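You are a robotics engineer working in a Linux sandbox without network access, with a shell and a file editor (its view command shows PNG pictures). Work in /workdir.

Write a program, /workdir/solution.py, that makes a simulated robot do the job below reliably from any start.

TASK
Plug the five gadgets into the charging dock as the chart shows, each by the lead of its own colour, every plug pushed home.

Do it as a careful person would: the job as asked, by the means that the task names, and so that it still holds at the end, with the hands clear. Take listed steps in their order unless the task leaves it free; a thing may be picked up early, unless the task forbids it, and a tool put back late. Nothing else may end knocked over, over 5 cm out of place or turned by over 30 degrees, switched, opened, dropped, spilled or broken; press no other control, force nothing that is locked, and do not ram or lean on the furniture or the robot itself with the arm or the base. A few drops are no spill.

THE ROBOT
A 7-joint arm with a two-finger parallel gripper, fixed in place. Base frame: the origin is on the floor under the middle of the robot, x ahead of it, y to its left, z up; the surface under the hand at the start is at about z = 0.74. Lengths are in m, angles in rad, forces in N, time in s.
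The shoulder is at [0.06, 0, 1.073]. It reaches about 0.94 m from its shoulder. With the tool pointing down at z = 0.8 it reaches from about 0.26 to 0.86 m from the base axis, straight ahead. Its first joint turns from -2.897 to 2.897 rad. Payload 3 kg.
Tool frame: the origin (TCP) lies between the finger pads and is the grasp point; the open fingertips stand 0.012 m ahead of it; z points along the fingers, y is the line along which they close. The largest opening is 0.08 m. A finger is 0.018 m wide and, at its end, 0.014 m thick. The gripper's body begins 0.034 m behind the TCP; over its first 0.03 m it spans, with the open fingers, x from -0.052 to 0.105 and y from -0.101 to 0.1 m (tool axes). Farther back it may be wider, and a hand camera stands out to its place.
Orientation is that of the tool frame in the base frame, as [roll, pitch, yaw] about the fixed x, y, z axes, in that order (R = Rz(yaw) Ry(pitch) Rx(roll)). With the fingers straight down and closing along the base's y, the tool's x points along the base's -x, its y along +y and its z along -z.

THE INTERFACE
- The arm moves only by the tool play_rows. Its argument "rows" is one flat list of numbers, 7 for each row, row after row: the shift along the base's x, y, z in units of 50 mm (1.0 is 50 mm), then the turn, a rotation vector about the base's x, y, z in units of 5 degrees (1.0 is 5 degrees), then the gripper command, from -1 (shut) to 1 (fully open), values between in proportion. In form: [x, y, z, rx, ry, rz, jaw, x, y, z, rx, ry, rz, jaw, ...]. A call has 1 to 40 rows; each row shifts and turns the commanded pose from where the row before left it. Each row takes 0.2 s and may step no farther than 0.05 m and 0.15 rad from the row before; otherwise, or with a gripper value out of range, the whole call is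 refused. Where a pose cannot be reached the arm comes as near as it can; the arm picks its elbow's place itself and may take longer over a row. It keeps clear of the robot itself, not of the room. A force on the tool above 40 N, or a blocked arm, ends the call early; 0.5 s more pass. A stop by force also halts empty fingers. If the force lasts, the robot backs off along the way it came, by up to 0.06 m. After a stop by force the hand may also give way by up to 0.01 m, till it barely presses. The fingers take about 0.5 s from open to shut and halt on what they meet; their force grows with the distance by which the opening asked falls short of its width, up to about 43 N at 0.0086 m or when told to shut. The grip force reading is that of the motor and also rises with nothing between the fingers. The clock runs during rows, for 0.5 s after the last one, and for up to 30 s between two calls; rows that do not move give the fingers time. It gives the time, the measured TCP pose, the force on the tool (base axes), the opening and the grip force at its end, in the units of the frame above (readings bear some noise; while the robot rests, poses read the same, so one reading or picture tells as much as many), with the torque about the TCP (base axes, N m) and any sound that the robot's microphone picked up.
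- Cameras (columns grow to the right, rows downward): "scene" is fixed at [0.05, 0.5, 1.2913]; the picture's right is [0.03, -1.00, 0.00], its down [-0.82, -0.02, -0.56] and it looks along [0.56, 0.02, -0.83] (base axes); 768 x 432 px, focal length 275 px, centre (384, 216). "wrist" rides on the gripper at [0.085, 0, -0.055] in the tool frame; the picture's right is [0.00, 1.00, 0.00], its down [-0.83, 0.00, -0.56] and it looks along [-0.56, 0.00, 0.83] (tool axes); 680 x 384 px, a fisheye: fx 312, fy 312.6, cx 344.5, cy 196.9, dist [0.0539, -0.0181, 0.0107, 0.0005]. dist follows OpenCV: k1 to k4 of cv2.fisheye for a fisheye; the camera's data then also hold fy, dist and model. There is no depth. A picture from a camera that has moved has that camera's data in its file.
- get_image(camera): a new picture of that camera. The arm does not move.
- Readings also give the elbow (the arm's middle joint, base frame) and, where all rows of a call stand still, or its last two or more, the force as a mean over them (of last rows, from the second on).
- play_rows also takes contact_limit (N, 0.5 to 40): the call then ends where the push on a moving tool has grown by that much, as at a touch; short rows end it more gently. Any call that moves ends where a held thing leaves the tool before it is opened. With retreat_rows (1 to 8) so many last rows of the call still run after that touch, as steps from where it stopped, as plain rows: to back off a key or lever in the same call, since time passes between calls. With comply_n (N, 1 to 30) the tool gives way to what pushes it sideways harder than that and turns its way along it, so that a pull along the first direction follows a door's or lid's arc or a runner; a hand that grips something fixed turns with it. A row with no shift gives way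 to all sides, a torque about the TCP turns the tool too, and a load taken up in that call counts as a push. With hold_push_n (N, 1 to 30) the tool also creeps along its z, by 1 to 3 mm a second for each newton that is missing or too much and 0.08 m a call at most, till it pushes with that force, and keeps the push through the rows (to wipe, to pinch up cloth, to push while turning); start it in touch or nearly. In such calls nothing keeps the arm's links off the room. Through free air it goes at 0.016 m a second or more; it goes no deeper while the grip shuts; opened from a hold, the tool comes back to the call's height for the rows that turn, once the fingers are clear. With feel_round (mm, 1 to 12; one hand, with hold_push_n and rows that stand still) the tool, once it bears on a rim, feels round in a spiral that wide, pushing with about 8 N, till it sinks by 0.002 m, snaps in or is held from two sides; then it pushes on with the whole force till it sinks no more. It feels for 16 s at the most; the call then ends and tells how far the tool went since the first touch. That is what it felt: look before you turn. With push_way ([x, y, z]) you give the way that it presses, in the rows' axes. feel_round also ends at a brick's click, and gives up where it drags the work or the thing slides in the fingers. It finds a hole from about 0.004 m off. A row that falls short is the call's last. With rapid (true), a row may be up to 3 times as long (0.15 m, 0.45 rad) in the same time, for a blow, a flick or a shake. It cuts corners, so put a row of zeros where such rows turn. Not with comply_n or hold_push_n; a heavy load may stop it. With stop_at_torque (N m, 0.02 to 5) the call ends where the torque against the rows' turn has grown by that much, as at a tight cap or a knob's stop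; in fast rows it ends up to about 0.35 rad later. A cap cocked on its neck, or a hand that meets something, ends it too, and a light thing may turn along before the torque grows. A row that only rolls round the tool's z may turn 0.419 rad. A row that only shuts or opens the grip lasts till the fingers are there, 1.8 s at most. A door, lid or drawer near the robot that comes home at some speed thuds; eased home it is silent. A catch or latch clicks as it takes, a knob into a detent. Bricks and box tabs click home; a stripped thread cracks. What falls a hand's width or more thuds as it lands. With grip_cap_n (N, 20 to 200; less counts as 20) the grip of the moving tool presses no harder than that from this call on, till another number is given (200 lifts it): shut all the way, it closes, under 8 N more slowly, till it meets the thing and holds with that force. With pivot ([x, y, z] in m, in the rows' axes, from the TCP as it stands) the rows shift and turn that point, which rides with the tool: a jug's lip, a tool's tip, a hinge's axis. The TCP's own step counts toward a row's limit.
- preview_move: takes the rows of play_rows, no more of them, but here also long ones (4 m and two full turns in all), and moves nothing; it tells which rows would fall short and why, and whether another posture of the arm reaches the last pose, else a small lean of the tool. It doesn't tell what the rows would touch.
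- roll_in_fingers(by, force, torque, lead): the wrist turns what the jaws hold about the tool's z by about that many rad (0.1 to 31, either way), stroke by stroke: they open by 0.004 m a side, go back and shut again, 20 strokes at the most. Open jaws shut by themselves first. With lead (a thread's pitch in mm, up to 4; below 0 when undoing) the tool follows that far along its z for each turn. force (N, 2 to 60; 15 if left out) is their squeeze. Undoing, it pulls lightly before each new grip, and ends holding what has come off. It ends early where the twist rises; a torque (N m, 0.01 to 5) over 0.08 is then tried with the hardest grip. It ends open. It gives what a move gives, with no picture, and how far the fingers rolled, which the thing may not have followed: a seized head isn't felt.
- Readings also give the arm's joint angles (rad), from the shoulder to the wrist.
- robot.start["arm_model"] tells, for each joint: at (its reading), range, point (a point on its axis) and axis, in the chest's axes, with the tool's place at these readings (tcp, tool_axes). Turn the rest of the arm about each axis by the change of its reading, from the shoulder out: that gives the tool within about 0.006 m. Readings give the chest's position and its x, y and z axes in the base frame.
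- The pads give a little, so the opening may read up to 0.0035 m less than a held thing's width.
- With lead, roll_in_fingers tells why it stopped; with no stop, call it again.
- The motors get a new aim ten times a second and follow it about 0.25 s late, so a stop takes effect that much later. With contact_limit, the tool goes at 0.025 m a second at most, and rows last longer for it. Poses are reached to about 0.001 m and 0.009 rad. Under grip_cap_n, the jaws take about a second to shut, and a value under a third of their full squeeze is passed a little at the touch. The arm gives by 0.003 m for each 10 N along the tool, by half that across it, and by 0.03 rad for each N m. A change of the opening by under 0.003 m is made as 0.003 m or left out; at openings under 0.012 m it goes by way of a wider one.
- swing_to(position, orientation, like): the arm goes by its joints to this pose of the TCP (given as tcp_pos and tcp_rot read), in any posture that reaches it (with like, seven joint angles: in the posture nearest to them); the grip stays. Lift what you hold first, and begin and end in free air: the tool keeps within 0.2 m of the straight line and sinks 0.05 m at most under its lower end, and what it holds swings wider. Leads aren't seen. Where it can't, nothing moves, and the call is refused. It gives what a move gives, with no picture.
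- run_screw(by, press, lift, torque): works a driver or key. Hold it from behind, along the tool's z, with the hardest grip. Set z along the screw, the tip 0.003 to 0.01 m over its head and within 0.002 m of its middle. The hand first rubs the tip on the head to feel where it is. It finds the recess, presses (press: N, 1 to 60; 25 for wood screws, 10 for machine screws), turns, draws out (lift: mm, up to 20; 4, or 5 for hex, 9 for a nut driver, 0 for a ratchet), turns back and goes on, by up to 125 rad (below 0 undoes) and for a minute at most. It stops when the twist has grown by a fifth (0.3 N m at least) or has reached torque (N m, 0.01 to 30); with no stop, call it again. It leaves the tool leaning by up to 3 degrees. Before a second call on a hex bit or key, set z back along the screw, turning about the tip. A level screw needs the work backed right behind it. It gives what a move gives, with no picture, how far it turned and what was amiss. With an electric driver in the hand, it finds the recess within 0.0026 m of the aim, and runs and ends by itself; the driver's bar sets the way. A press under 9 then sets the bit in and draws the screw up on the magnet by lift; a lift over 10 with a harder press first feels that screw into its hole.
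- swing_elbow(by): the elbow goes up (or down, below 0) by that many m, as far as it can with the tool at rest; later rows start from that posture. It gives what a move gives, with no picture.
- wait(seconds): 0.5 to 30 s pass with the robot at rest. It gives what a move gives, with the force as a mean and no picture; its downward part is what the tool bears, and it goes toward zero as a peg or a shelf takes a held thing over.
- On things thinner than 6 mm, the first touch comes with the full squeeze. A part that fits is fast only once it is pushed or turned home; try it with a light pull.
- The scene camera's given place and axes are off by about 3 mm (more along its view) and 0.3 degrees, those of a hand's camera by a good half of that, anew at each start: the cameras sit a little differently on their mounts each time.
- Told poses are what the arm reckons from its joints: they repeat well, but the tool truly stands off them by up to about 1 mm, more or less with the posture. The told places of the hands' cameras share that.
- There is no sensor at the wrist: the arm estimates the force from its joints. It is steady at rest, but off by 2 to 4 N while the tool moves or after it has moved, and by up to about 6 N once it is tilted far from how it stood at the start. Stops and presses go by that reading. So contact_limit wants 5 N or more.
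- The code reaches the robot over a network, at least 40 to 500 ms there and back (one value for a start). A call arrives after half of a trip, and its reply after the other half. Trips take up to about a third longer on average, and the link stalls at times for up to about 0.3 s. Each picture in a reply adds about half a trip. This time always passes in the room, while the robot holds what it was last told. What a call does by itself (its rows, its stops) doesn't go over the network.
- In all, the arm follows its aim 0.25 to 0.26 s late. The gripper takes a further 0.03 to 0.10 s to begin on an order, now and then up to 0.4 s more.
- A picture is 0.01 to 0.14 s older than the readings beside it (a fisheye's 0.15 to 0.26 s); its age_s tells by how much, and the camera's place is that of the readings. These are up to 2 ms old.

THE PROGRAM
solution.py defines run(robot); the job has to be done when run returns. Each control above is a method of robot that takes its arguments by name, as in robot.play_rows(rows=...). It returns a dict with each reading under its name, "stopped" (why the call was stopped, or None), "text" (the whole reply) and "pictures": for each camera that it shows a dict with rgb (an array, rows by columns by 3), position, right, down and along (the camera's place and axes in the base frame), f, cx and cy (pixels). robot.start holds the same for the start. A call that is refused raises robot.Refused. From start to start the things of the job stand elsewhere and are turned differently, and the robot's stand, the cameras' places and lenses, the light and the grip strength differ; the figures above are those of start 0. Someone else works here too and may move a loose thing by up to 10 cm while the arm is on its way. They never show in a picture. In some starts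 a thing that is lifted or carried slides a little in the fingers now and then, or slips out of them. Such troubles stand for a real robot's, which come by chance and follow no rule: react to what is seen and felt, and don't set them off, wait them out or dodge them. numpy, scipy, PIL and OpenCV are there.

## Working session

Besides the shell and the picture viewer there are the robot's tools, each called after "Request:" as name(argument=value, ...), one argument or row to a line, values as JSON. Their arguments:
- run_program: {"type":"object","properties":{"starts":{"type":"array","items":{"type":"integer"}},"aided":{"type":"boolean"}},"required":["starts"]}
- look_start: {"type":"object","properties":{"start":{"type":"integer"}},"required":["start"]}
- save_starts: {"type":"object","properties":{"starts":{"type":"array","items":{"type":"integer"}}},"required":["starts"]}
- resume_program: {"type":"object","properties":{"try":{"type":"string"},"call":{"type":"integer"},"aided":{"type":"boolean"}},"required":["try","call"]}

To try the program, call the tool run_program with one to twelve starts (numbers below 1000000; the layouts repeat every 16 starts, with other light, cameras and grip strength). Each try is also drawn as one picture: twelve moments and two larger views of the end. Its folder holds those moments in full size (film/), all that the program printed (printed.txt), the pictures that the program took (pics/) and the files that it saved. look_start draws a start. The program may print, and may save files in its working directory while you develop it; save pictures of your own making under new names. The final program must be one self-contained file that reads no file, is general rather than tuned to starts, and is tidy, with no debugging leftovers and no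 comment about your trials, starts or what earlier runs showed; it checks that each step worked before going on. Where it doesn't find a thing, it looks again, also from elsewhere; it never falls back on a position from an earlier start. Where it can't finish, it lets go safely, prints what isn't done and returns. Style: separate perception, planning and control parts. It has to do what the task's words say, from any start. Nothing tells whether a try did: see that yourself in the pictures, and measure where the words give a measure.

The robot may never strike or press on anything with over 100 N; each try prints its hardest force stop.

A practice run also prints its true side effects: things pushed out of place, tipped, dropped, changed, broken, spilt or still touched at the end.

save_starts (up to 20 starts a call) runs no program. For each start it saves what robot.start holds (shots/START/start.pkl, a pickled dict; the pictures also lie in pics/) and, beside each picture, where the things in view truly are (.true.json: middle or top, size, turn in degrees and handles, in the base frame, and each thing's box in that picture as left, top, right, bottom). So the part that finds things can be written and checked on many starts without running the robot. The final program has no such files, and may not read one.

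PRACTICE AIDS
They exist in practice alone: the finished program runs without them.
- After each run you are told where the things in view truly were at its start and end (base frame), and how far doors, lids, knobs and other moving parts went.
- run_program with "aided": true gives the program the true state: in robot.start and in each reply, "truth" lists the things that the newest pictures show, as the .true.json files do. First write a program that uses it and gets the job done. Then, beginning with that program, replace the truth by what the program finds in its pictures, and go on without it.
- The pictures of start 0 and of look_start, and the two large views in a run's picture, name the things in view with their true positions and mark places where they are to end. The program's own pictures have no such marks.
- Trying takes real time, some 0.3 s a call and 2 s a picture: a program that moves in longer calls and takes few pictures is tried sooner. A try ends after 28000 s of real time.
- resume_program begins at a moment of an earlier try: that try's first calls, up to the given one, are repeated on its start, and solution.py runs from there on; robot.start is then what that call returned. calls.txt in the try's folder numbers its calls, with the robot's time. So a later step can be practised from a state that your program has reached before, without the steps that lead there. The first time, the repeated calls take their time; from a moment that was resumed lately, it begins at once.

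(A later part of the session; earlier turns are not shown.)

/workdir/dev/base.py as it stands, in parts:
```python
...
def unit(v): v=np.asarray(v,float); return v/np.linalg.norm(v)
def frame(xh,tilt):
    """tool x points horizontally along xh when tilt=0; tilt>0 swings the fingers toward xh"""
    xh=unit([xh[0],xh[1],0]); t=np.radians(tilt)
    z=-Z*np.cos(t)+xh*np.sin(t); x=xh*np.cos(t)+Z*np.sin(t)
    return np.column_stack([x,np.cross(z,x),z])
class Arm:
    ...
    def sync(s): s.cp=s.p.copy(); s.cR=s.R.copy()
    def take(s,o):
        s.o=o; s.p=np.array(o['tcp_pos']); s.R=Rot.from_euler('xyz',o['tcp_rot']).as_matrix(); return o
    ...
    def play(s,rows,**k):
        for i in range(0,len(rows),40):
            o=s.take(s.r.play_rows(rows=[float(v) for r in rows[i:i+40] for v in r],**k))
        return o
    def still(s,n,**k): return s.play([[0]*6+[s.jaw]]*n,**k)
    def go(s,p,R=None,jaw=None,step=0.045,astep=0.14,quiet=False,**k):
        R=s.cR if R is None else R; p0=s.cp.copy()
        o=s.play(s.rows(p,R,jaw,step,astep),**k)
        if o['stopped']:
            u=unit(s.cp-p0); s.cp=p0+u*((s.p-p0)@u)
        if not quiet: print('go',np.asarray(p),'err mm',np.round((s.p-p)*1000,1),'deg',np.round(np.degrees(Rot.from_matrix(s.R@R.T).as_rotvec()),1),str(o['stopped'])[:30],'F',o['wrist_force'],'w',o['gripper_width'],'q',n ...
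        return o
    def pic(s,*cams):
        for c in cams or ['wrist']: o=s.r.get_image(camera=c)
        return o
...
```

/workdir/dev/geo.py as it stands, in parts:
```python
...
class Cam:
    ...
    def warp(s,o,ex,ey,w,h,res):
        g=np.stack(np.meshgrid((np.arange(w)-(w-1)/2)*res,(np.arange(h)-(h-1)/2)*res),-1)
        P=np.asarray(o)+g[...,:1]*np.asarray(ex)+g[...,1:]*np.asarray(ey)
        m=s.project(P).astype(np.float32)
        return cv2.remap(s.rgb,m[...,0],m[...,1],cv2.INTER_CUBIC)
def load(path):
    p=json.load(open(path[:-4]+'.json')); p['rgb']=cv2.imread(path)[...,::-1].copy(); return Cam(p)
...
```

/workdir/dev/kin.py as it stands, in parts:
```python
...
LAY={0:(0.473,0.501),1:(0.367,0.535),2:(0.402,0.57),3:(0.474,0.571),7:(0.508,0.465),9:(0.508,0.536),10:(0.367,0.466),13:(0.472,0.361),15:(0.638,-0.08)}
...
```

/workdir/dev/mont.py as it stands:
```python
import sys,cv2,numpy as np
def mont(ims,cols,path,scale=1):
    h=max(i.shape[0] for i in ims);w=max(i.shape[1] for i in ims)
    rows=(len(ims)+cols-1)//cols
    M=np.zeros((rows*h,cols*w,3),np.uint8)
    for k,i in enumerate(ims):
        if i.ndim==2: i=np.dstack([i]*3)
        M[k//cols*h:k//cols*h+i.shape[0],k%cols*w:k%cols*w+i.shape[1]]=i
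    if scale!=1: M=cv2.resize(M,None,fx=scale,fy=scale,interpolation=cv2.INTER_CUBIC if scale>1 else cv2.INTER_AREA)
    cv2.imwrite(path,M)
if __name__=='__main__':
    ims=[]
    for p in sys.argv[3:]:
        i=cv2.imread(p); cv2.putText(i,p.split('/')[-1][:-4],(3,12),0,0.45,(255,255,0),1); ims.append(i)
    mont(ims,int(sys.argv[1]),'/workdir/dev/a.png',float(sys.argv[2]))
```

View /workdir/dev/a.png

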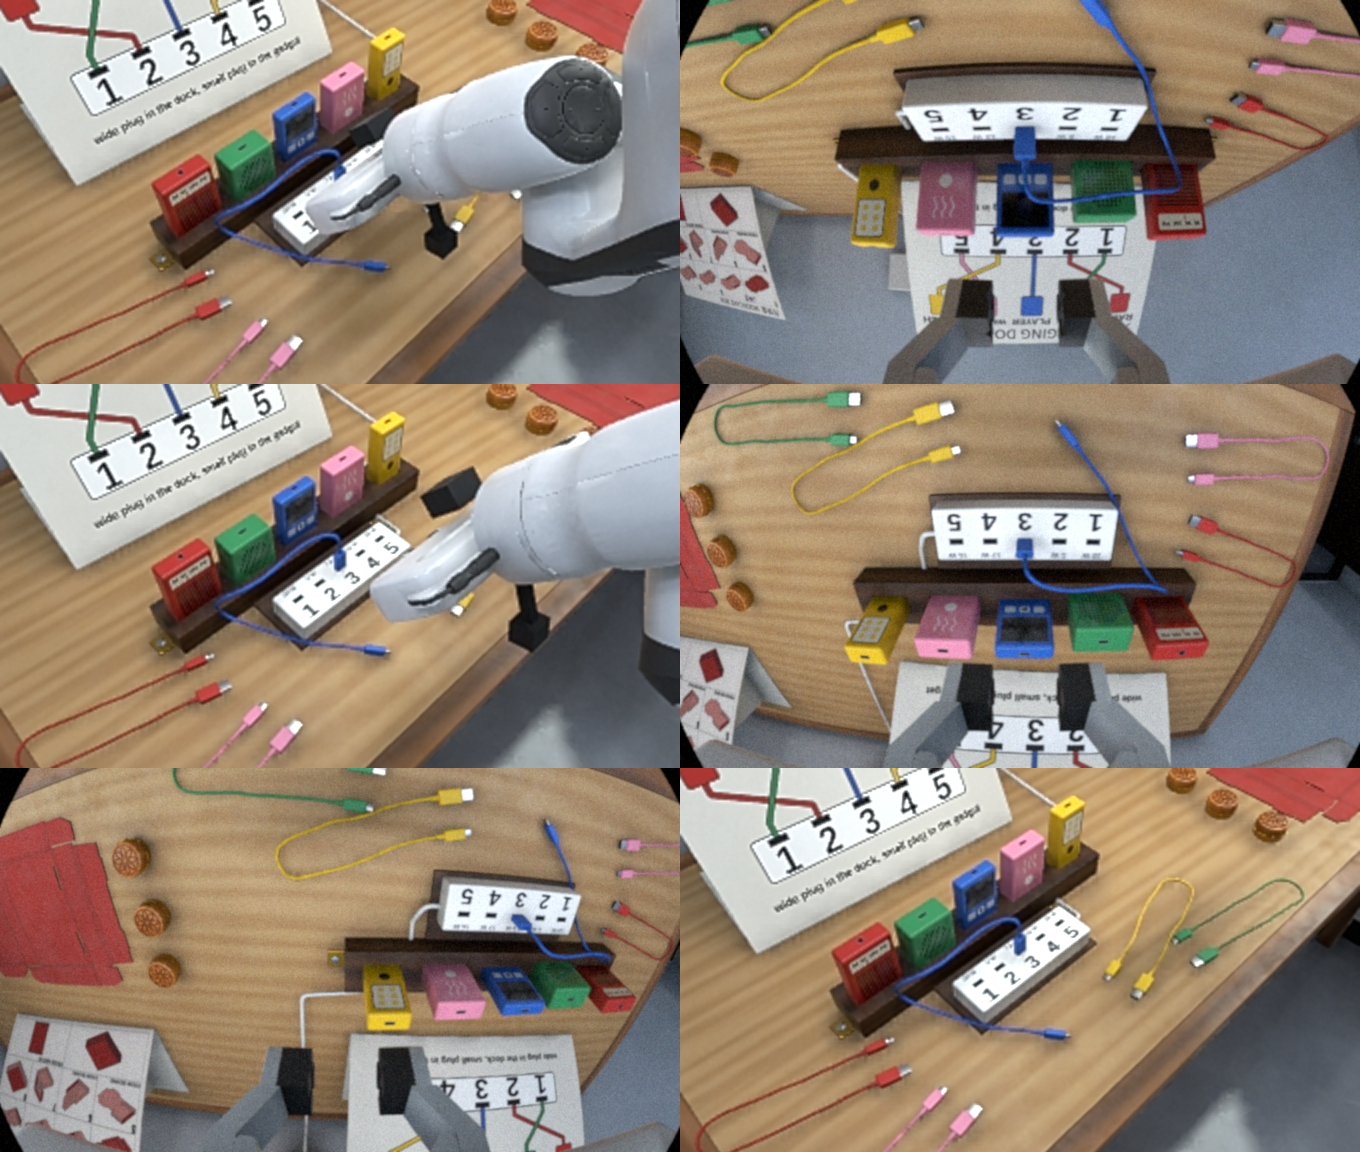

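```bash
cd /workdir; cat dev/e4.py; cd dev; python3 - <<'EOF'
from geo import *
from mont import mont
from kin import LAY
ims=[]
for L in [0,3,10,15]:
    n=np.array([1,1,0])/2**.5 if L!=15 else np.array([1.,0,0]); d=np.cross(n,[0,0,1]); S=np.array([*LAY[L],0.74])
    c=load(f'../shots/{L}/pics/000_scene.png')
    im=c.warp(S-0.05*n,d,-n,900,400,0.001)
    for v in (-0.175,): cv2.line(im,(0,int(199.5-(v+0.05)/0.001)),(900,int(199.5-(v+0.05)/0.001)),(255,0,0),1)
    ims.append(im[...,::-1])
mont(ims,2,'a.png')
EOF
```

```text
def run(robot):
    a=Arm(robot); a.jaw=-1
    n=unit([1,1,0]); d=unit([1,-1,0])
    P=a.p.copy()
    def tr(o):
        print([t for t in o['truth'] if t['name']=='wide blue plug'])
    for dd,dn in [(-0.6,1.5),(-0.6,3),(-0.6,4),(-0.6,5)]:
        T=P+(dd*d+dn*n)/1000
        a.go(T+Z*0.004,quiet=True); a.go(T,quiet=True)
        for z in [0.807,0.802,0.798,0.795,0.793]:
            o=a.go([T[0],T[1],z],quiet=True,step=0.002)
            e=(a.p-P)*1000
            print(dd,dn,z,'at',np.round([e@d,e@n,a.p[2]*1000],1),'F',np.round([np.dot(o['wrist_force'],d),np.dot(o['wrist_force'],n),o['wrist_force'][2]],1),o['stopped'],[l for l in o['text'].split('\n') if 'sound' in l or 'hear' in l])
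            if o['wrist_force'][2]>30: break
        tr(a.pic())
        if a.p[2]<0.8035: break
        a.go(T,quiet=True)
```

View /workdir/dev/a.png

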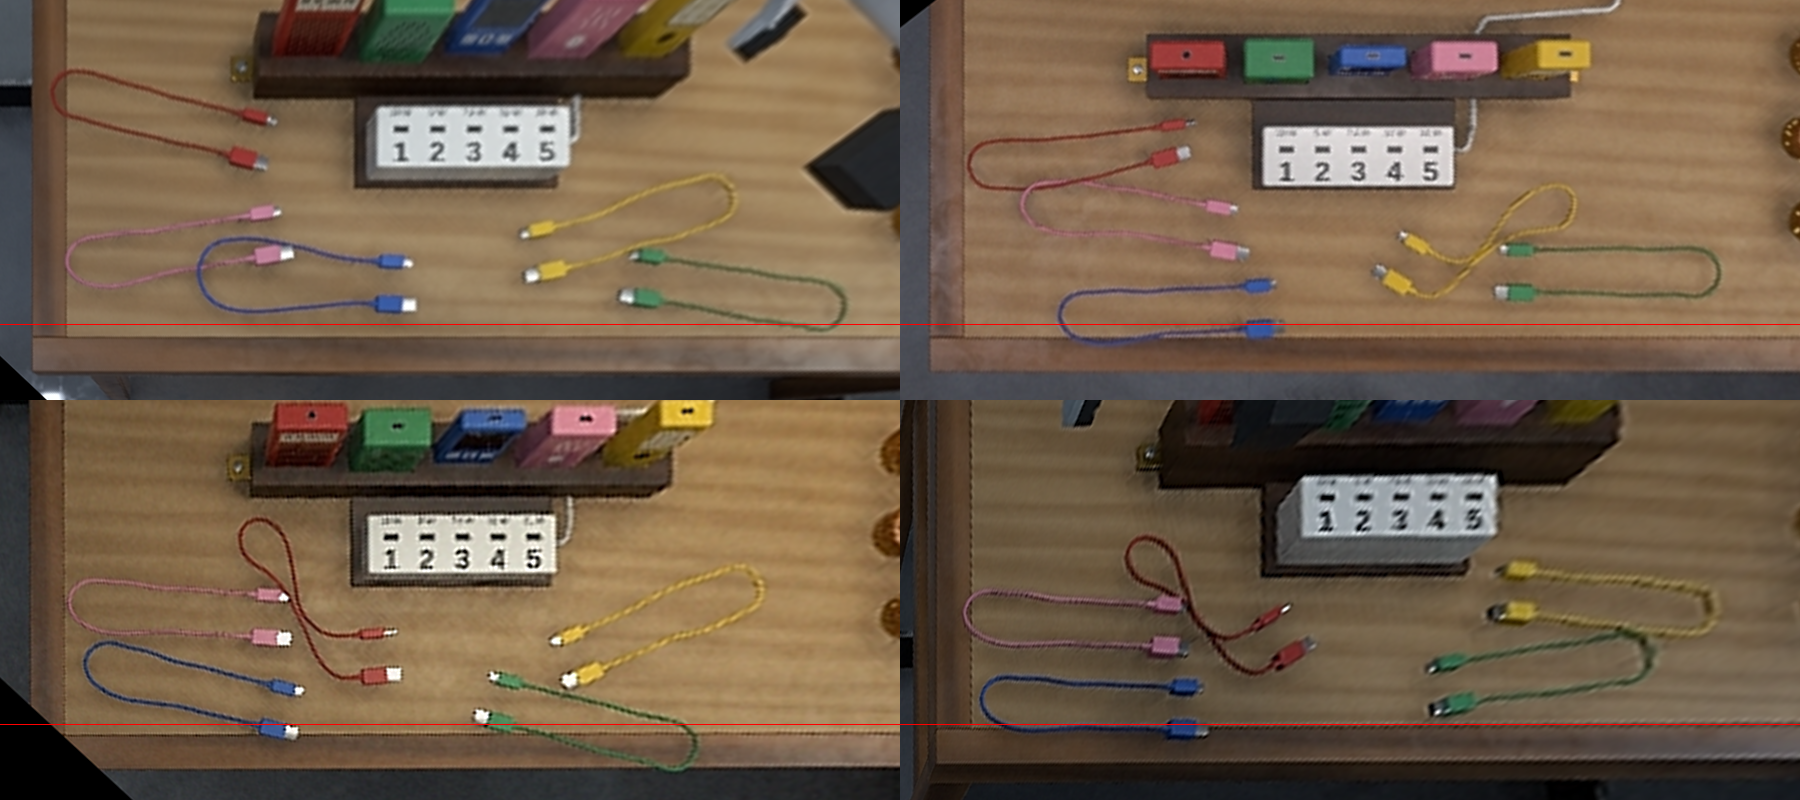

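```bash
cd /workdir; cat > dev/e12.py <<'EOF'
def run(robot):
    a=Arm(robot); a.jaw=-0.3
    n=unit([1,1,0]); d=unit([1,-1,0]); S=np.array([0.4738,0.502,0.7736])
    def tr(o):
        for t in o['truth']:
            if t['name']=='small blue plug':
                print('   tool frame centre',np.round((np.array(t['centre'])-a.p)@a.R*1000,1),'tilt',t['tilt'],'foot',t['foot_top_z'],'tool tilt',np.round(np.degrees(np.arccos(-a.R[2,2])),1))
    P=np.array([0.375,0.461,0.747]); u=unit([-0.06,-1,0])
    a.go(P+Z*0.2,frame(-n,0))
    a.go(P+Z*0.12,frame(u,0))
    a.go(P+Z*0.05-u*0.003,frame(u,0))
    a.go([a.cp[0],a.cp[1],0.7535],step=0.01); tr(a.pic())
    a.go(a.cp,jaw=-1); print(a.still(3)['gripper_width']); tr(a.pic())
    a.go(a.cp+Z*0.02,step=0.01)
    T=S-0.155*n-0.02*d; T[2]=0.7535
    a.go(T+Z*0.02,frame(d,0),step=0.01,astep=0.07)
    a.go(T,step=0.01); tr(a.pic())
    a.go(T,jaw=0.013/0.04-1); a.still(3); print(a.o['gripper_width']); tr(a.pic())
    for t in range(5,50,5):
        R=frame(d,t); c=R@np.array([-0.009,0,0.012])
        p=T-d*0.005*t/45; p[2]=0.7415-c[2]
        a.go(p,R,quiet=True)
        if t%15==0: print(a.o['wrist_force']); tr(a.pic())
    a.go(a.cp,jaw=-1); print(a.still(3)['gripper_width']); tr(a.pic('scene','wrist'))
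    a.go(a.cp+Z*0.05,step=0.02); 
    a.go(a.cp-d*0.03,frame(d,-32)); tr(a.pic())
    a.go(a.cp-Z*0.05,contact_limit=5,step=0.005); tr(a.pic())
EOF
cat dev/base.py dev/e12.py > solution.py
```

```text
(no output)
```

Request:
resume_program(
  try="010_start0",
  call=145,
  aided=true,
)

```text
start 0: the program ran to its end; ended at 243 s after 36 calls; force stops 0; side effects: dock lead blue b is still touched; picture: runs/016_start0/film.png
truly, at the start (base frame, m): red lead middle [0.278, 0.75, 0.742]; wide red plug middle [0.317, 0.641, 0.744], turned 37.0 degrees; small red plug middle [0.354, 0.662, 0.745], turned -69.0 degrees; green lead middle [0.581, 0.187, 0.742]; wide green plug middle [0.497, 0.266, 0.744], turned -110.0 degrees; small green plug middle [0.532, 0.29, 0.744], turned 124.0 degrees; blue lead middle [0.259, 0.536, 0.743]; wide blue plug middle [0.318, 0.437, 0.744], turned 20.0 degrees; small blue plug middle [0.348, 0.467, 0.744], turned -56.0 degrees; pink lead middle [0.187, 0.64, 0.742]; wide pink plug middle [0.267, 0.556, 0.744], turned -26.0 degrees; small pink plug middle [0.291, 0.591, 0.744], turned -36.0 degrees; yellow lead middle [0.561, 0.315, 0.742]; wide yellow plug middle [0.45, 0.351, 0.744], turned 142.0 degrees; small yellow plug middle [0.474, 0.385, 0.744], turned 143.0 degrees; music player middle [0.529, 0.557, 0.798], turned -45.0 degrees
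truly, at the end (base frame, m): red lead middle [0.278, 0.75, 0.742]; wide red plug middle [0.317, 0.641, 0.744], turned 37.0 degrees; small red plug middle [0.354, 0.662, 0.745], turned -69.0 degrees; blue lead middle [0.373, 0.533, 0.811]; wide blue plug middle [0.473, 0.501, 0.785], turned 46.0 degrees; small blue plug middle [0.321, 0.436, 0.76], turned -135.0 degrees; pink lead middle [0.187, 0.64, 0.742]; wide pink plug middle [0.267, 0.556, 0.744], turned -39.0 degrees; small pink plug middle [0.291, 0.591, 0.744], turned -36.0 degrees; pocket speaker middle [0.474, 0.612, 0.79], turned -45.0 degrees; music player middle [0.529, 0.557, 0.798], turned -45.0 degrees; pocket radio middle [0.419, 0.667, 0.8], turned -45.0 degrees; hand warmer middle [0.584, 0.502, 0.797], turned -45.0 degrees; pocket torch middle [0.639, 0.447, 0.804], turned -45.0 degrees
0281 q [ 0.69  0.53  0.26  2.15 -0.27  0.5  -0.35] t 207.1
go [0.3752 0.464  0.7535] err mm [-0.1  0.5  0.8] deg [-0.1  0.4 -0.2] None F [-0.9, -0.1, 0.8] w 0.0281 q [ 0.72  0.63  0.22  2.12 -0.31  0.42 -0.32] t 208.8
   tool frame centre [ 3.5 -0.2  7.3] tilt 87 foot [0.74, 0.754] tool tilt 0.4
go [0.3752 0.464  0.7535] err mm [0.  0.2 0.9] deg [-0.1  0.4 -0.2] None F [-0.8, -0.2, 0.8] w 0.007 q [ 0.72  0.63  0.22  2.12 -0.31  0.42 -0.32] t 210.1
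0.007
   tool frame centre [ 3.2 -0.1  7.4] tilt 87 foot [0.74, 0.754] tool tilt 0.4
go [0.3752 0.464  0.7735] err mm [0.1 0.  0.4] deg [-0.1  0.4 -0.2] None F [-1.1, 0.4, 0.9] w 0.007 q [ 0.71  0.58  0.24  2.14 -0.29  0.46 -0.33] t 212.8
go [0.3501 0.4065 0.7735] err mm [0.8 0.1 0.9] deg [-0.1  0.2 -0.3] None F [0.3, -0.7, 1.0] w 0.007 q [ 0.48  0.5   0.39  2.34 -0.52  0.38 -1.03] t 216.1
go [0.3501 0.4065 0.7535] err mm [0.3 0.3 1. ] deg [-0.1  0.1  0.2] None F [-1.6, -0.4, 2.1] w 0.007 q [ 0.52  0.56  0.35  2.32 -0.56  0.34 -1.  ] t 217.3
   tool frame centre [3.8 0.1 7.5] tilt 87 foot [0.74, 0.754] tool tilt 0.2
go [0.3501 0.4065 0.7535] err mm [0.3 0.2 1. ] deg [-0.1  0.1  0.2] None F [-1.6, 0.1, 0.9] w 0.0132 q [ 0.52  0.56  0.35  2.32 -0.56  0.34 -1.  ] t 218.6
0.0132
   tool frame centre [4.5 0.8 8.5] tilt 89 foot [0.74, 0.753] tool tilt 0.2
[0.4, 0.2, 0.5]
   tool frame centre [ 5.3  1.7 10.4] tilt 91 foot [0.74, 0.753] tool tilt 14.8
[-1.4, 0.5, 1.5]
   tool frame centre [ 3.9  1.2 13.5] tilt 91 foot [0.74, 0.753] tool tilt 29.9
[-1.3, 1.5, 1.2]
   tool frame centre [ 1.4  2.  17.2] tilt 90 foot [0.74, 0.753] tool tilt 45.2
go [0.3465 0.4101 0.7563] err mm [0.6 0.8 1. ] deg [-0.2 -0.1 -0.2] None F [-1.5, 1.3, 1.4] w 0.007 q [ 1.1   0.65  0.06  2.07 -0.93  1.03 -0.45] t 234.0
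0.007
   tool frame centre [ 2.8 -0.1 18.9] tilt 90 foot [0.74, 0.752] tool tilt 45.2
go [0.3465 0.4101 0.8063] err mm [-0.  -0.1  0.6] deg [-0.1 -0.  -0.2] None F [-0.9, 1.7, 0.6] w 0.007 q [ 1.09  0.52  0.08  2.12 -0.89  1.08 -0.51] t 236.9
go [0.3253 0.4313 0.8063] err mm [ 0.6 -0.1  0.9] deg [-0.3  0.   0.2] None F [0.4, 0.1, 0.8] w 0.007 q [-0.06  0.66  0.91  2.39  0.14  0.34 -1.75] t 239.7
   tool frame centre [ 3.8 -0.  19.1] tilt 13 foot [0.769, 0.81] tool tilt 31.8
go [0.3253 0.4313 0.7563] err mm [ 0.8  0.2 21.1] deg [-0.4  0.1  0.2] stopped in row 9: the force on F [1.3, -0.5, 1.2] w 0.007 q [-0.    0.74  0.84  2.36  0.1   0.3  -1.76] t 242.3
   tool frame centre [ 3.4  0.3 18.4] tilt 14 foot [0.739, 0.78] tool tilt 31.8
```

```bash
cd /workdir/dev; cat > last.py <<'EOF'
import cv2,glob,numpy as np,sys
from mont import mont
run,cols,idx=sys.argv[1],int(sys.argv[2]),[int(v) for v in sys.argv[3:]]
f=sorted(glob.glob(glob.glob(f'../runs/{run}*')[0]+'/pics/*.png'))
ims=[]
for k in idx:
    p=f[k] if k<0 else [q for q in f if int(q.split('/')[-1].split('_')[0])==k][0]
    i=cv2.imread(p)
    if 'scene' in p: i=cv2.resize(i[90:320,200:608],(680,384),interpolation=cv2.INTER_CUBIC)
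    i=np.clip(i*min(2.5,110/i.mean()),0,255).astype(np.uint8); cv2.putText(i,p.split('/')[-1][:4],(5,20),0,0.6,(0,255,255),1); ims.append(i)
mont(ims,cols,'a.png')
EOF
python3 last.py 016 2 -11 -8 -5 -4 -3 -1
```

```text
(no output)
```

View /workdir/dev/a.png

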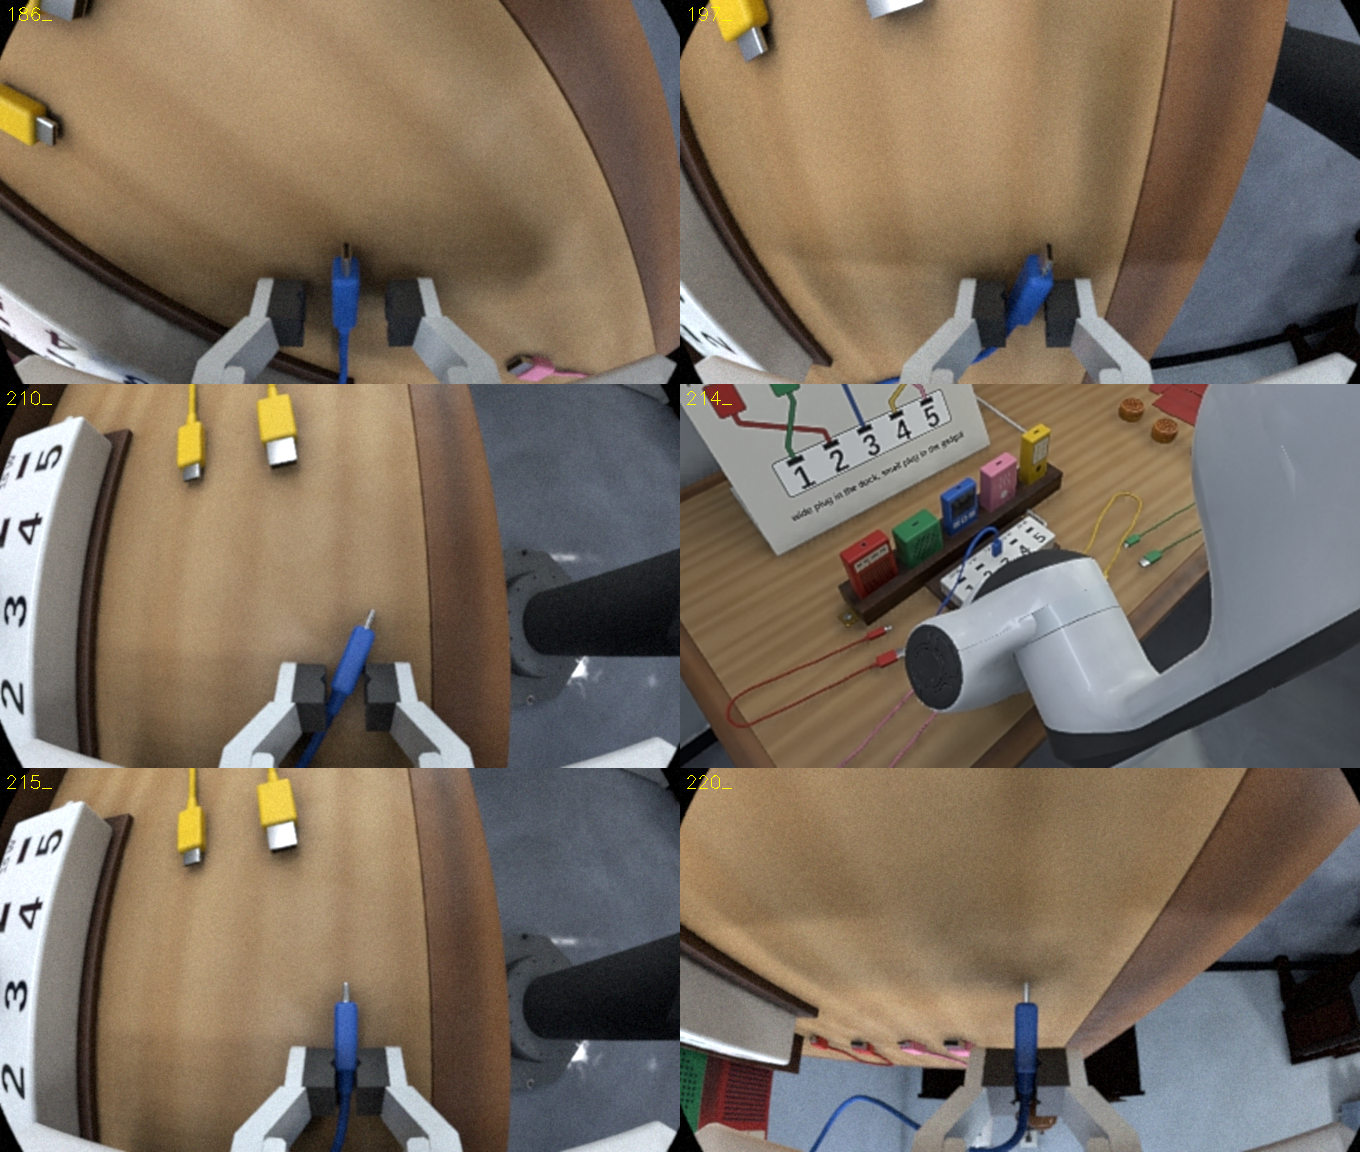

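```bash
cd /workdir; tail -1 runs/016_start0/calls.txt; cat > dev/e13.py <<'EOF'
def run(robot):
    a=Arm(robot); a.jaw=-1
    n=unit([1,1,0]); d=unit([1,-1,0]); S=np.array([0.4738,0.502,0.7736])
    def tr(o):
        for t in o['truth']:
            if t['name']=='small blue plug':
                print('   tool frame centre',np.round((np.array(t['centre'])-a.p)@a.R*1000,1),'tilt',t['tilt'],'foot',t['foot_top_z'],'tool tilt',np.round(np.degrees(np.arccos(-a.R[2,2])),1))
            if t['name']=='music player': print('   ',t)
    a.go(a.cp+Z*0.005,frame(d,-38))
    a.go(a.cp-Z*0.02,contact_limit=5,step=0.005); tr(a.pic())
    a.go(a.cp,grip_cap_n=20); a.still(3); print(a.o['grasp_force'],a.o['gripper_width'])
    a.go(a.cp-Z*0.005,step=0.002); tr(a.pic())
    for k in range(4):
        o=a.go(a.cp+d*0.005,step=0.002,quiet=True); print(k,np.round((a.p-a.cp)*1000,1),np.round([np.dot(o['wrist_force'],d),np.dot(o['wrist_force'],n),o['wrist_force'][2]],1),o['gripper_width'],o['grasp_force']); tr(a.pic())
    a.go(a.cp+Z*0.02,grip_cap_n=200); tr(a.pic())
    a.go(a.cp+Z*0.1,frame(d,-15)); tr(a.pic())
    o=a.take(robot.swing_elbow(by=0.3)); print(o['text']); a.sync()
    G=np.array([0.529,0.557,0.848])
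    a.go(G+Z*0.06+d*0.012,frame(d,-15),step=0.03); tr(a.pic('scene','wrist'))
    a.go(a.cp-Z*0.04,contact_limit=5,step=0.005); tr(a.pic('scene','wrist'))
EOF
cat dev/base.py dev/e13.py > solution.py
```

```text
181 242.4 s get_image
```

Request:
resume_program(
  try="016_start0",
  call=181,
  aided=true,
)

```text
start 0: the program ran to its end; ended at 264 s after 26 calls; force stops 0; side effects: dock lead blue b is still touched; picture: runs/017_start0/film.png
truly, at the start (base frame, m): red lead middle [0.278, 0.75, 0.742]; wide red plug middle [0.317, 0.641, 0.744], turned 37.0 degrees; small red plug middle [0.354, 0.662, 0.745], turned -69.0 degrees; green lead middle [0.581, 0.187, 0.742]; wide green plug middle [0.497, 0.266, 0.744], turned -110.0 degrees; small green plug middle [0.532, 0.29, 0.744], turned 124.0 degrees; blue lead middle [0.259, 0.536, 0.743]; wide blue plug middle [0.318, 0.437, 0.744], turned 20.0 degrees; small blue plug middle [0.348, 0.467, 0.744], turned -56.0 degrees; pink lead middle [0.187, 0.64, 0.742]; wide pink plug middle [0.267, 0.556, 0.744], turned -26.0 degrees; small pink plug middle [0.291, 0.591, 0.744], turned -36.0 degrees; yellow lead middle [0.561, 0.315, 0.742]; wide yellow plug middle [0.45, 0.351, 0.744], turned 142.0 degrees; small yellow plug middle [0.474, 0.385, 0.744], turned 143.0 degrees; music player middle [0.529, 0.557, 0.798], turned -45.0 degrees
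truly, at the end (base frame, m): red lead middle [0.278, 0.75, 0.742]; wide red plug middle [0.317, 0.641, 0.744], turned 37.0 degrees; small red plug middle [0.354, 0.662, 0.745], turned -69.0 degrees; green lead middle [0.581, 0.187, 0.742]; wide green plug middle [0.497, 0.266, 0.744], turned -110.0 degrees; small green plug middle [0.532, 0.29, 0.744], turned 124.0 degrees; blue lead middle [0.513, 0.58, 0.841]; wide blue plug middle [0.473, 0.501, 0.785], turned 46.0 degrees; small blue plug middle [0.532, 0.554, 0.867], turned -135.0 degrees; pink lead middle [0.187, 0.64, 0.742]; wide pink plug middle [0.267, 0.556, 0.744], turned -39.0 degrees; small pink plug middle [0.291, 0.591, 0.744], turned -36.0 degrees; yellow lead middle [0.561, 0.315, 0.742]; wide yellow plug middle [0.45, 0.351, 0.744], turned 142.0 degrees; small yellow plug middle [0.474, 0.385, 0.744], turned 143.0 degrees; music player middle [0.529, 0.557, 0.798], turned -45.0 degrees
.7  0.8  3. ] [-2.2 -0.8 12.2] 0.007 21.2
   tool frame centre [-0.7 -0.1 18.8] tilt 9 foot [0.74, 0.78] tool tilt 38.3
2 [-1.   0.7  1.8] [-1.3  1.2  7.2] 0.007 21.4
   tool frame centre [-1.9  0.3 19.4] tilt 19 foot [0.739, 0.78] tool tilt 38.3
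3 [-1.1  0.5  0.9] [-0.8  0.4  4.6] 0.007 21.2
   tool frame centre [-3.1  0.  19.2] tilt 24 foot [0.739, 0.779] tool tilt 38.2
    {'name': 'music player', 'centre': [0.529, 0.557, 0.798], 'size': [0.056, 0.018, 0.1], 'yaw': -45.0, 'tilt': 0, 'foot_top_z': [0.748, 0.848]}
go [0.3402 0.4174 0.7913] err mm [-0.1 -0.8 -0.3] deg [ 0.  -0.1 -0.1] None F [0.0, -0.8, 0.9] w 0.007 q [-0.18  0.79  0.94  2.37  0.11  0.35 -1.84] t 255.3
   tool frame centre [-3.4 -0.2 19.2] tilt 23 foot [0.758, 0.798] tool tilt 37.9
    {'name': 'music player', 'centre': [0.529, 0.557, 0.798], 'size': [0.056, 0.018, 0.1], 'yaw': -45.0, 'tilt': 0, 'foot_top_z': [0.748, 0.848]}
go [0.3402 0.4174 0.8913] err mm [-0.5 -0.6  0.3] deg [ 0.3 -0.4 -0. ] None F [-1.3, 0.0, 1.1] w 0.007 q [-0.06  0.27  0.97  2.43  0.07  0.52 -1.52] t 256.7
   tool frame centre [-2.9 -0.9 19. ] tilt 1 foot [0.854, 0.893] tool tilt 14.9
    {'name': 'music player', 'centre': [0.529, 0.557, 0.798], 'size': [0.056, 0.018, 0.1], 'yaw': -45.0, 'tilt': 0, 'foot_top_z': [0.748, 0.848]}
time: 258.2
tcp_pos: [0.3402, 0.4172, 0.8911]
tcp_rot: [-3.133, 0.262, -0.784]
wrist_force: [-0.1, 0.2, 2.0]
ft_torque: [-0.04, -0.09, 0.08]
gripper_width: 0.007
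grasp_force: 21.1
joint angles: [0.236, 0.204, 0.691, 2.417, 0.255, 0.539, -1.662]
elbow: [0.17, 0.0811, 1.37]
out of reach, approached as far as the arm can: row 1
chest position: [0.0, -0.0, 1.0732]
chest axes: [[1.0, 0.0, 0.0], [0.0, 1.0, 0.0], [0.0, 0.0, 1.0]]
go [0.5375 0.5485 0.908 ] err mm [ 0.5  0.2 -0.3] deg [0.  0.2 0.2] None F [0.3, -0.6, 1.3] w 0.007 q [ 0.44  0.79  0.47  1.42 -0.08  0.99 -1.52] t 260.6
   tool frame centre [-3.1  0.4 19.2] tilt 1 foot [0.871, 0.91] tool tilt 15.1
    {'name': 'music player', 'centre': [0.529, 0.557, 0.798], 'size': [0.056, 0.018, 0.1], 'yaw': -45.0, 'tilt': 0, 'foot_top_z': [0.748, 0.848]}
go [0.5375 0.5485 0.868 ] err mm [ 0.4 -0.  16.8] deg [0.1 0.1 0.1] stopped in row 8: the force on F [0.3, -0.9, 1.5] w 0.007 q [ 0.45  0.82  0.47  1.43 -0.09  0.95 -1.52] t 263.1
   tool frame centre [-3.1  0.3 19.3] tilt 1 foot [0.848, 0.887] tool tilt 15.1
    {'name': 'music player', 'centre': [0.529, 0.557, 0.798], 'size': [0.056, 0.018, 0.1], 'yaw': -45.0, 'tilt': 0, 'foot_top_z': [0.748, 0.848]}
```

```bash
cd /workdir/dev; head -c 1500 ../runs/017_start0/printed.txt | grep -v music; python3 last.py 017 2 -6 -5 -4 -3 -2 -1
```

```text
go [0.3261 0.4315 0.7822] err mm [0.2 0.4 0. ] deg [-0.  -0.2 -0.3] None F [0.1, 0.4, 1.5] w 0.007 q [-0.12  0.82  0.92  2.36  0.12  0.31 -1.83] t 243.5
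go [0.3261 0.4315 0.7622] err mm [ 0.4  0.3 14.1] deg [-0.  -0.2 -0.3] stopped in row 3: the force on F [0.6, 0.5, 2.3] w 0.007 q [-0.11  0.83  0.9   2.36  0.12  0.3  -1.83] t 244.8
   tool frame centre [ 2.9  0.3 18.4] tilt 8 foot [0.74, 0.78] tool tilt 37.8
go [0.3261 0.4315 0.7763] err mm [0.3 0.5 0. ] deg [-0.  -0.2 -0.2] None F [0.6, 1.0, 1.2] w 0.007 q [-0.11  0.83  0.9   2.36  0.12  0.3  -1.83] t 245.9
20.7 0.007
go [0.3261 0.4315 0.7713] err mm [0.6 0.5 4.9] deg [ 0.2 -0.  -0. ] None F [-1.1, -0.7, 16.8] w 0.007 q [-0.11  0.84  0.9   2.35  0.11  0.31 -1.84] t 248.4
   tool frame centre [ 2.9  0.5 18.3] tilt 7 foot [0.74, 0.78] tool tilt 38.1
0 [-0.3  0.9  3.7] [-1.5 -0.2 14.7] 0.007 21.1
   tool frame centre [ 1.9  0.2 18.9] tilt 0 foot [0.74, 0.779] tool tilt 38.2
1 [-0.7  0.8  3. ] [-2.2 -0.8 12.2] 0.007 21.2
   tool frame centre [-0.7 -0.1 18.8] tilt 9 foot [0.74, 0.78] tool tilt 38.3
2 [-1.   0.7  1.8] [-1.3  1.2  7.2] 0.007 21.4
   tool frame centre [-1.9  0.3 19.4] tilt 19 foot [0.739, 0.78] tool tilt 38.3
3 [-1.1  0.5  0.9] [-0.8  0.4  4.6] 0.007 21.2
   tool frame centre [-3.1  0.  19.2] tilt 24 foot [0.739, 0.779] tool tilt 38.2
go [0.3402 0.4174 0.7913] err mm [-0.
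```

View /workdir/dev/a.png

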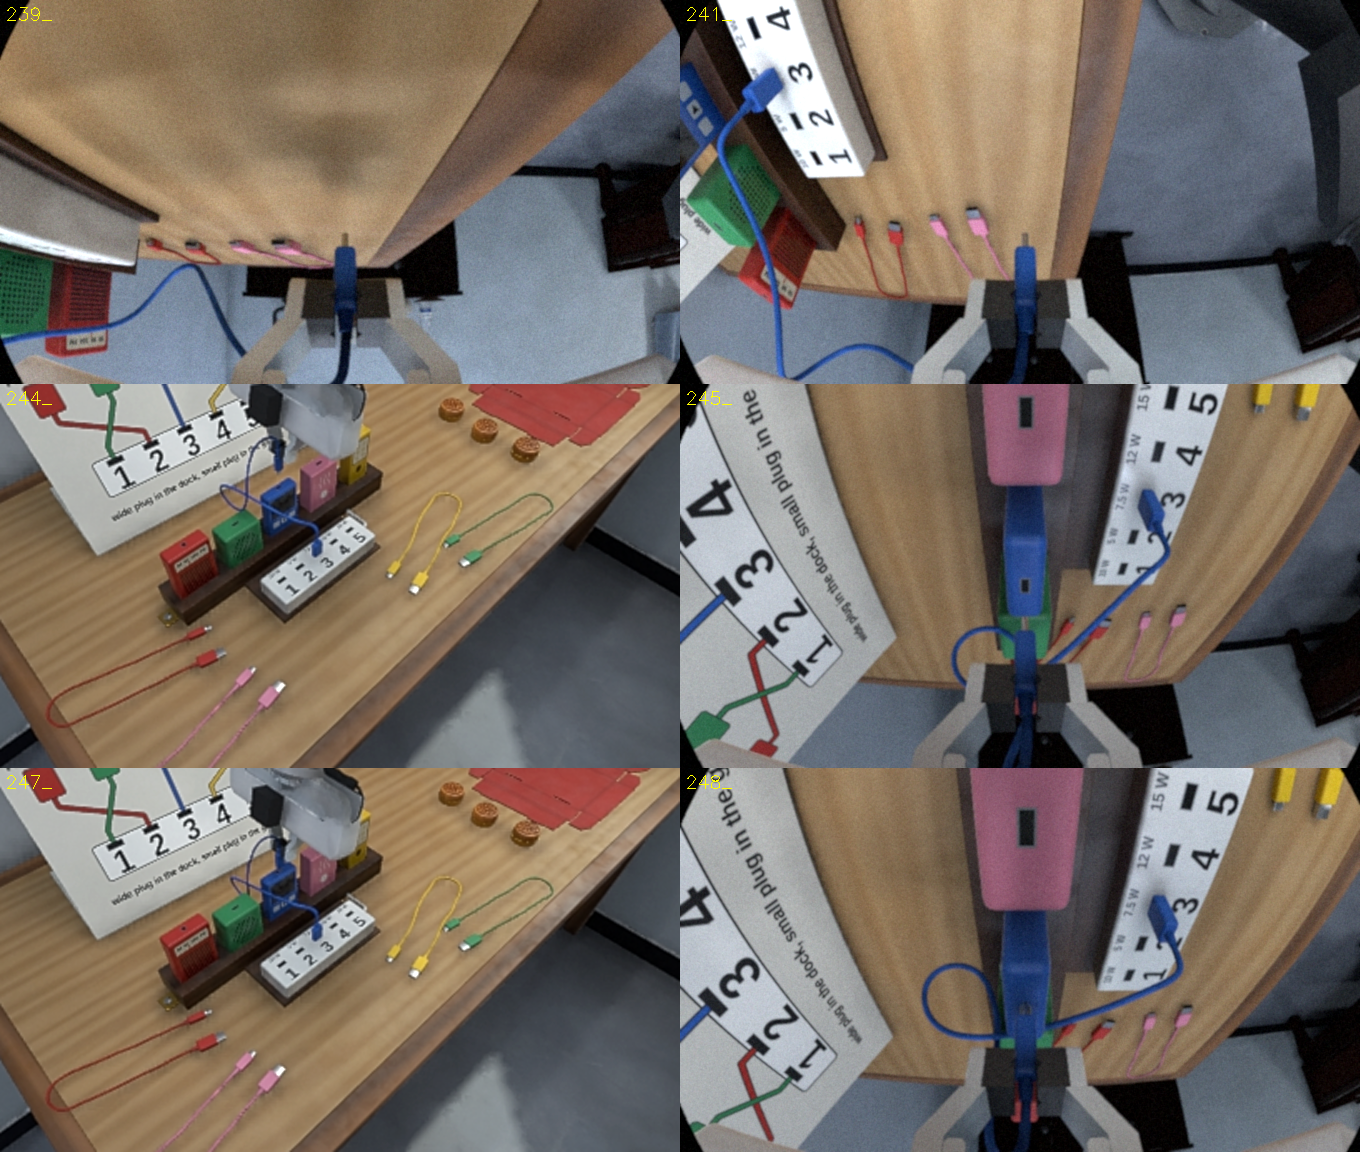

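```bash
cd /workdir; tail -1 runs/017_start0/calls.txt; cat > dev/e14.py <<'EOF'
def run(robot):
    a=Arm(robot); a.jaw=-1
    n=unit([1,1,0]); d=unit([1,-1,0])
    P=a.p.copy(); print(P,a.o['grasp_force'])
    def tr(o):
        print([(t['name'],t['centre'],t['tilt'],t['foot_top_z']) for t in o['truth'] if t['name'] in('small blue plug','music player')])
    a.still(2); print(a.o['grasp_force']); a.still(2,grip_cap_n=200); print(a.o['grasp_force']); a.jaw=-0.98; a.still(3); print(a.o['grasp_force'],a.o['gripper_width'])
    good=[]
    z0=P[2]
    for dn in [0,-0.5,0.5,-1,1,-1.5,1.5]:
        L=[]
        for dd in np.arange(-6,-1.9,0.5):
            T=P+(dd*d+dn*n)/1000
            rows=a.rows([a.cp[0],a.cp[1],z0+0.003],a.cR,step=0.004)+a.rows([T[0],T[1],z0+0.003],a.cR)+a.rows([T[0],T[1],z0-0.002],a.cR,step=0.003)
            o=a.play(rows)
            e=(a.p-P)*1000
            L.append('(%.1f %.1f %.1f F%.0f)'%(e@d,e@n,e[2],o['wrist_force'][2]))
            if e[2]<-1.2: good.append(a.p.copy())
        print(dn,' '.join(L))
    tr(a.pic())
    T=np.median(good,0)
    for k in range(5):
        a.go([a.cp[0],a.cp[1],z0+0.003],quiet=True);a.go([T[0],T[1],z0+0.003],quiet=True); a.go([T[0],T[1],z0-0.002],step=0.003,quiet=True)
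        if a.p[2]<z0-0.0012: break
    for z in np.arange(z0-0.003,z0-0.02,-0.001):
        o=a.go([T[0],T[1],z],quiet=True)
        e=(a.p-P)*1000
        print('%.4f'%z,'at',np.round([e@d,e@n,e[2]],1),'F',np.round([np.dot(o['wrist_force'],d),np.dot(o['wrist_force'],n),o['wrist_force'][2]],1),o['stopped'],[l for l in o['text'].split('\n') if 'hear' in l or 'click' in l])
        if o['wrist_force'][2]>28: break
    tr(a.pic())
    a.go([T[0],T[1],a.p[2]]); a.go(a.cp,jaw=0.02/0.04-1); tr(a.pic())
    a.go(a.cp+Z*0.04,step=0.01); tr(a.pic('scene','wrist'))
    a.go(a.cp+Z*0.1,step=0.02); tr(a.pic('scene','wrist'))
    a.go(a.cp-n*0.1,frame(-n,0)); tr(a.pic('scene','wrist'))
EOF
cat dev/base.py dev/e14.py > solution.py
```

```text
207 263.4 s get_image
```

Request:
resume_program(
  try="017_start0",
  call=207,
  aided=true,
)

```text
start 0: the program crashed; ended at 376 s after 68 calls; force stops 0; side effects: dock lead blue b is still touched; picture: runs/018_start0/film.png
truly, at the start (base frame, m): red lead middle [0.278, 0.75, 0.742]; wide red plug middle [0.317, 0.641, 0.744], turned 37.0 degrees; small red plug middle [0.354, 0.662, 0.745], turned -69.0 degrees; green lead middle [0.581, 0.187, 0.742]; wide green plug middle [0.497, 0.266, 0.744], turned -110.0 degrees; small green plug middle [0.532, 0.29, 0.744], turned 124.0 degrees; blue lead middle [0.259, 0.536, 0.743]; wide blue plug middle [0.318, 0.437, 0.744], turned 20.0 degrees; small blue plug middle [0.348, 0.467, 0.744], turned -56.0 degrees; pink lead middle [0.187, 0.64, 0.742]; wide pink plug middle [0.267, 0.556, 0.744], turned -26.0 degrees; small pink plug middle [0.291, 0.591, 0.744], turned -36.0 degrees; yellow lead middle [0.561, 0.315, 0.742]; wide yellow plug middle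 [0.45, 0.351, 0.744], turned 142.0 degrees; small yellow plug middle [0.474, 0.385, 0.744], turned 143.0 degrees; music player middle [0.529, 0.557, 0.798], turned -45.0 degrees
truly, at the end (base frame, m): red lead middle [0.278, 0.75, 0.742]; wide red plug middle [0.317, 0.641, 0.744], turned 37.0 degrees; small red plug middle [0.354, 0.662, 0.745], turned -69.0 degrees; green lead middle [0.581, 0.187, 0.742]; wide green plug middle [0.497, 0.266, 0.744], turned -110.0 degrees; small green plug middle [0.532, 0.29, 0.744], turned 124.0 degrees; blue lead middle [0.514, 0.577, 0.84]; wide blue plug middle [0.473, 0.501, 0.785], turned 44.0 degrees; small blue plug middle [0.534, 0.554, 0.87], turned -134.0 degrees; pink lead middle [0.187, 0.64, 0.742]; wide pink plug middle [0.267, 0.556, 0.744], turned -39.0 degrees; small pink plug middle [0.291, 0.591, 0.744], turned -36.0 degrees; yellow lead middle [0.561, 0.315, 0.742]; wide yellow plug middle [0.45, 0.351, 0.744], turned 142.0 degrees; small yellow plug middle [0.474, 0.385, 0.744], turned 143.0 degrees; music player middle [0.529, 0.557, 0.798], turned -45.0 degrees
[0.5378 0.5484 0.8847] 21.5
21.2
20.9
21.4 0.007
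0 (-5.6 0.2 0.0 F4) (-5.3 0.6 0.1 F5) (-4.7 -0.0 -0.4 F4) (-4.6 0.1 -0.6 F4) (-3.1 0.3 -0.3 F3) (-3.1 0.1 -0.5 F4) (-2.3 0.6 -0.1 F5) (-2.0 0.3 -0.1 F4) (-1.3 0.4 -0.1 F5)
-0.5 (-5.5 -0.3 -0.4 F5) (-5.4 -0.4 -0.5 F5) (-4.0 -0.3 -0.5 F3) (-3.7 0.3 -0.6 F4) (-3.3 -0.5 -0.4 F4) (-2.8 -0.2 -0.4 F4) (-2.0 0.1 0.1 F4) (-1.6 -0.1 0.1 F5) (-1.5 -0.2 -0.3 F5)
0.5 (-4.8 0.7 -0.7 F3) (-4.8 0.7 -0.8 F4) (-3.4 0.7 -0.6 F4) (-3.4 0.4 -0.5 F4) (-2.8 0.6 -0.3 F4) (-2.2 0.8 -0.1 F5) (-0.9 0.4 0.0 F4) (-0.7 0.8 0.0 F4) (-0.2 0.5 -0.1 F4)
-1 (-4.6 -0.6 -0.5 F5) (-3.6 -0.6 -0.6 F4) (-3.5 -0.9 -0.5 F4) (-2.8 -0.7 -0.3 F6) (-2.1 -1.0 -0.2 F5) (-1.3 -0.5 -0.2 F5) (-1.3 -0.7 -0.2 F5) (-0.3 -0.4 0.1 F4) (0.5 -0.9 0.1 F4)
1 (-3.6 1.5 -0.3 F4) (-3.6 1.2 -0.5 F5) (-2.5 1.2 0.1 F4) (-2.3 1.3 0.1 F4) (-1.3 1.1 0.0 F6) (-1.1 1.1 0.0 F4) (0.1 1.3 -0.2 F3) (0.4 1.3 -0.2 F4) (0.6 1.4 -0.2 F4)
-1.5 (-3.2 -1.1 -0.2 F5) (-3.0 -1.3 -0.2 F5) (-2.3 -1.1 -0.2 F4) (-1.6 -1.6 -0.1 F6) (-1.3 -1.4 -0.1 F5) (-0.5 -0.8 0.0 F6) (0.1 -1.3 -0.1 F5) (0.9 -1.2 -0.3 F4) (1.0 -1.1 -0.2 F6)
1.5 (-2.6 1.5 -0.2 F4) (-2.5 1.5 -0.2 F5) (-1.7 1.7 -0.3 F4) (-0.7 2.3 -0.3 F5) (-0.5 1.3 -0.3 F4) (0.4 1.8 -0.3 F4) (0.6 2.0 -0.3 F4) (1.7 1.3 -0.3 F4) (1.8 1.4 -0.3 F5)
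[('small blue plug', [0.534, 0.554, 0.867], 0, [0.848, 0.887]), ('music player', [0.529, 0.557, 0.798], 0, [0.748, 0.848])]
  return _methods._mean(a, axis=axis, dtype=dtype,
  ret = ret.dtype.type(ret / rcount)
Traceback (most recent call last):
  File "solution.py", line 63, in run
    a.go([a.cp[0],a.cp[1],z0+0.003],quiet=True);a.go([T[0],T[1],z0+0.003],quiet=True); a.go([T[0],T[1],z0-0.002],step=0.003,quiet=True)
                                                      ~^^^
IndexError: invalid index to scalar variable.
```

```bash
cd /workdir; cat > dev/e14.py <<'EOF'
def run(robot):
    a=Arm(robot); a.jaw=-1
    n=unit([1,1,0]); d=unit([1,-1,0])
    P=a.p.copy(); print(P,a.o['grasp_force'])
    def tr(o):
        print([(t['name'],t['centre'],t['tilt'],t['foot_top_z']) for t in o['truth'] if t['name'] in('small blue plug','music player')])
    z0=P[2]
    def tap(T,deep):
        a.go([a.cp[0],a.cp[1],z0+0.003],quiet=True)
        for k in range(2):
            e=T-a.p; e[2]=0
            if np.linalg.norm(e)<0.0002: break
            a.go(a.cp+e,quiet=True)
        h=a.p.copy()
        o=a.go([a.cp[0],a.cp[1],z0-deep],step=0.003,quiet=True)
        e=(a.p-P)*1000; h=(h-P)*1000
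        return '[%.1f %.1f](%.1f %.1f %.1f F%.0f)'%(h@d,h@n,e@d,e@n,e[2],o['wrist_force'][2]),e[2]
    best=(0,)
    for dd,dn in [(-7,0),(-6,0),(-5.5,0),(-5,0),(-4.5,0),(-4,0),(-3.5,0),(-3,0),(-2.5,0),(-2,0),(-4.5,-1.5),(-4.5,-1),(-4.5,-0.5),(-4.5,0.5),(-4.5,1),(-4.5,1.5),(-4.5,2)]:
        T=P+(dd*d+dn*n)/1000
        s,z=tap(T,0.004); print(dd,dn,s,np.round((a.cp-a.p)*1000,1))
        if z<best[0]: best=(z,T)
    print(tap(best[1],0.004))
    for z in np.arange(z0-0.005,z0-0.02,-0.001):
        o=a.go([a.cp[0],a.cp[1],z],quiet=True)
        e=(a.p-P)*1000
        print('%.4f'%z,'at',np.round([e@d,e@n,e[2]],1),'F',np.round([np.dot(o['wrist_force'],d),np.dot(o['wrist_force'],n),o['wrist_force'][2]],1),o['stopped'],[l for l in o['text'].split('\n') if 'hear' in l or 'click' in l])
        if o['wrist_force'][2]>28: break
    tr(a.pic())
    a.go([a.cp[0],a.cp[1],a.p[2]]); a.go(a.cp,jaw=0.02/0.04-1); tr(a.pic())
    a.go(a.cp+Z*0.04,step=0.01); tr(a.pic('scene','wrist'))
    a.go(a.cp+Z*0.1,step=0.02); tr(a.pic('scene','wrist'))
    a.go(a.cp-n*0.1,frame(-n,0)); tr(a.pic('scene','wrist'))
EOF
cat dev/base.py dev/e14.py > solution.py
```

```text
(no output)
```

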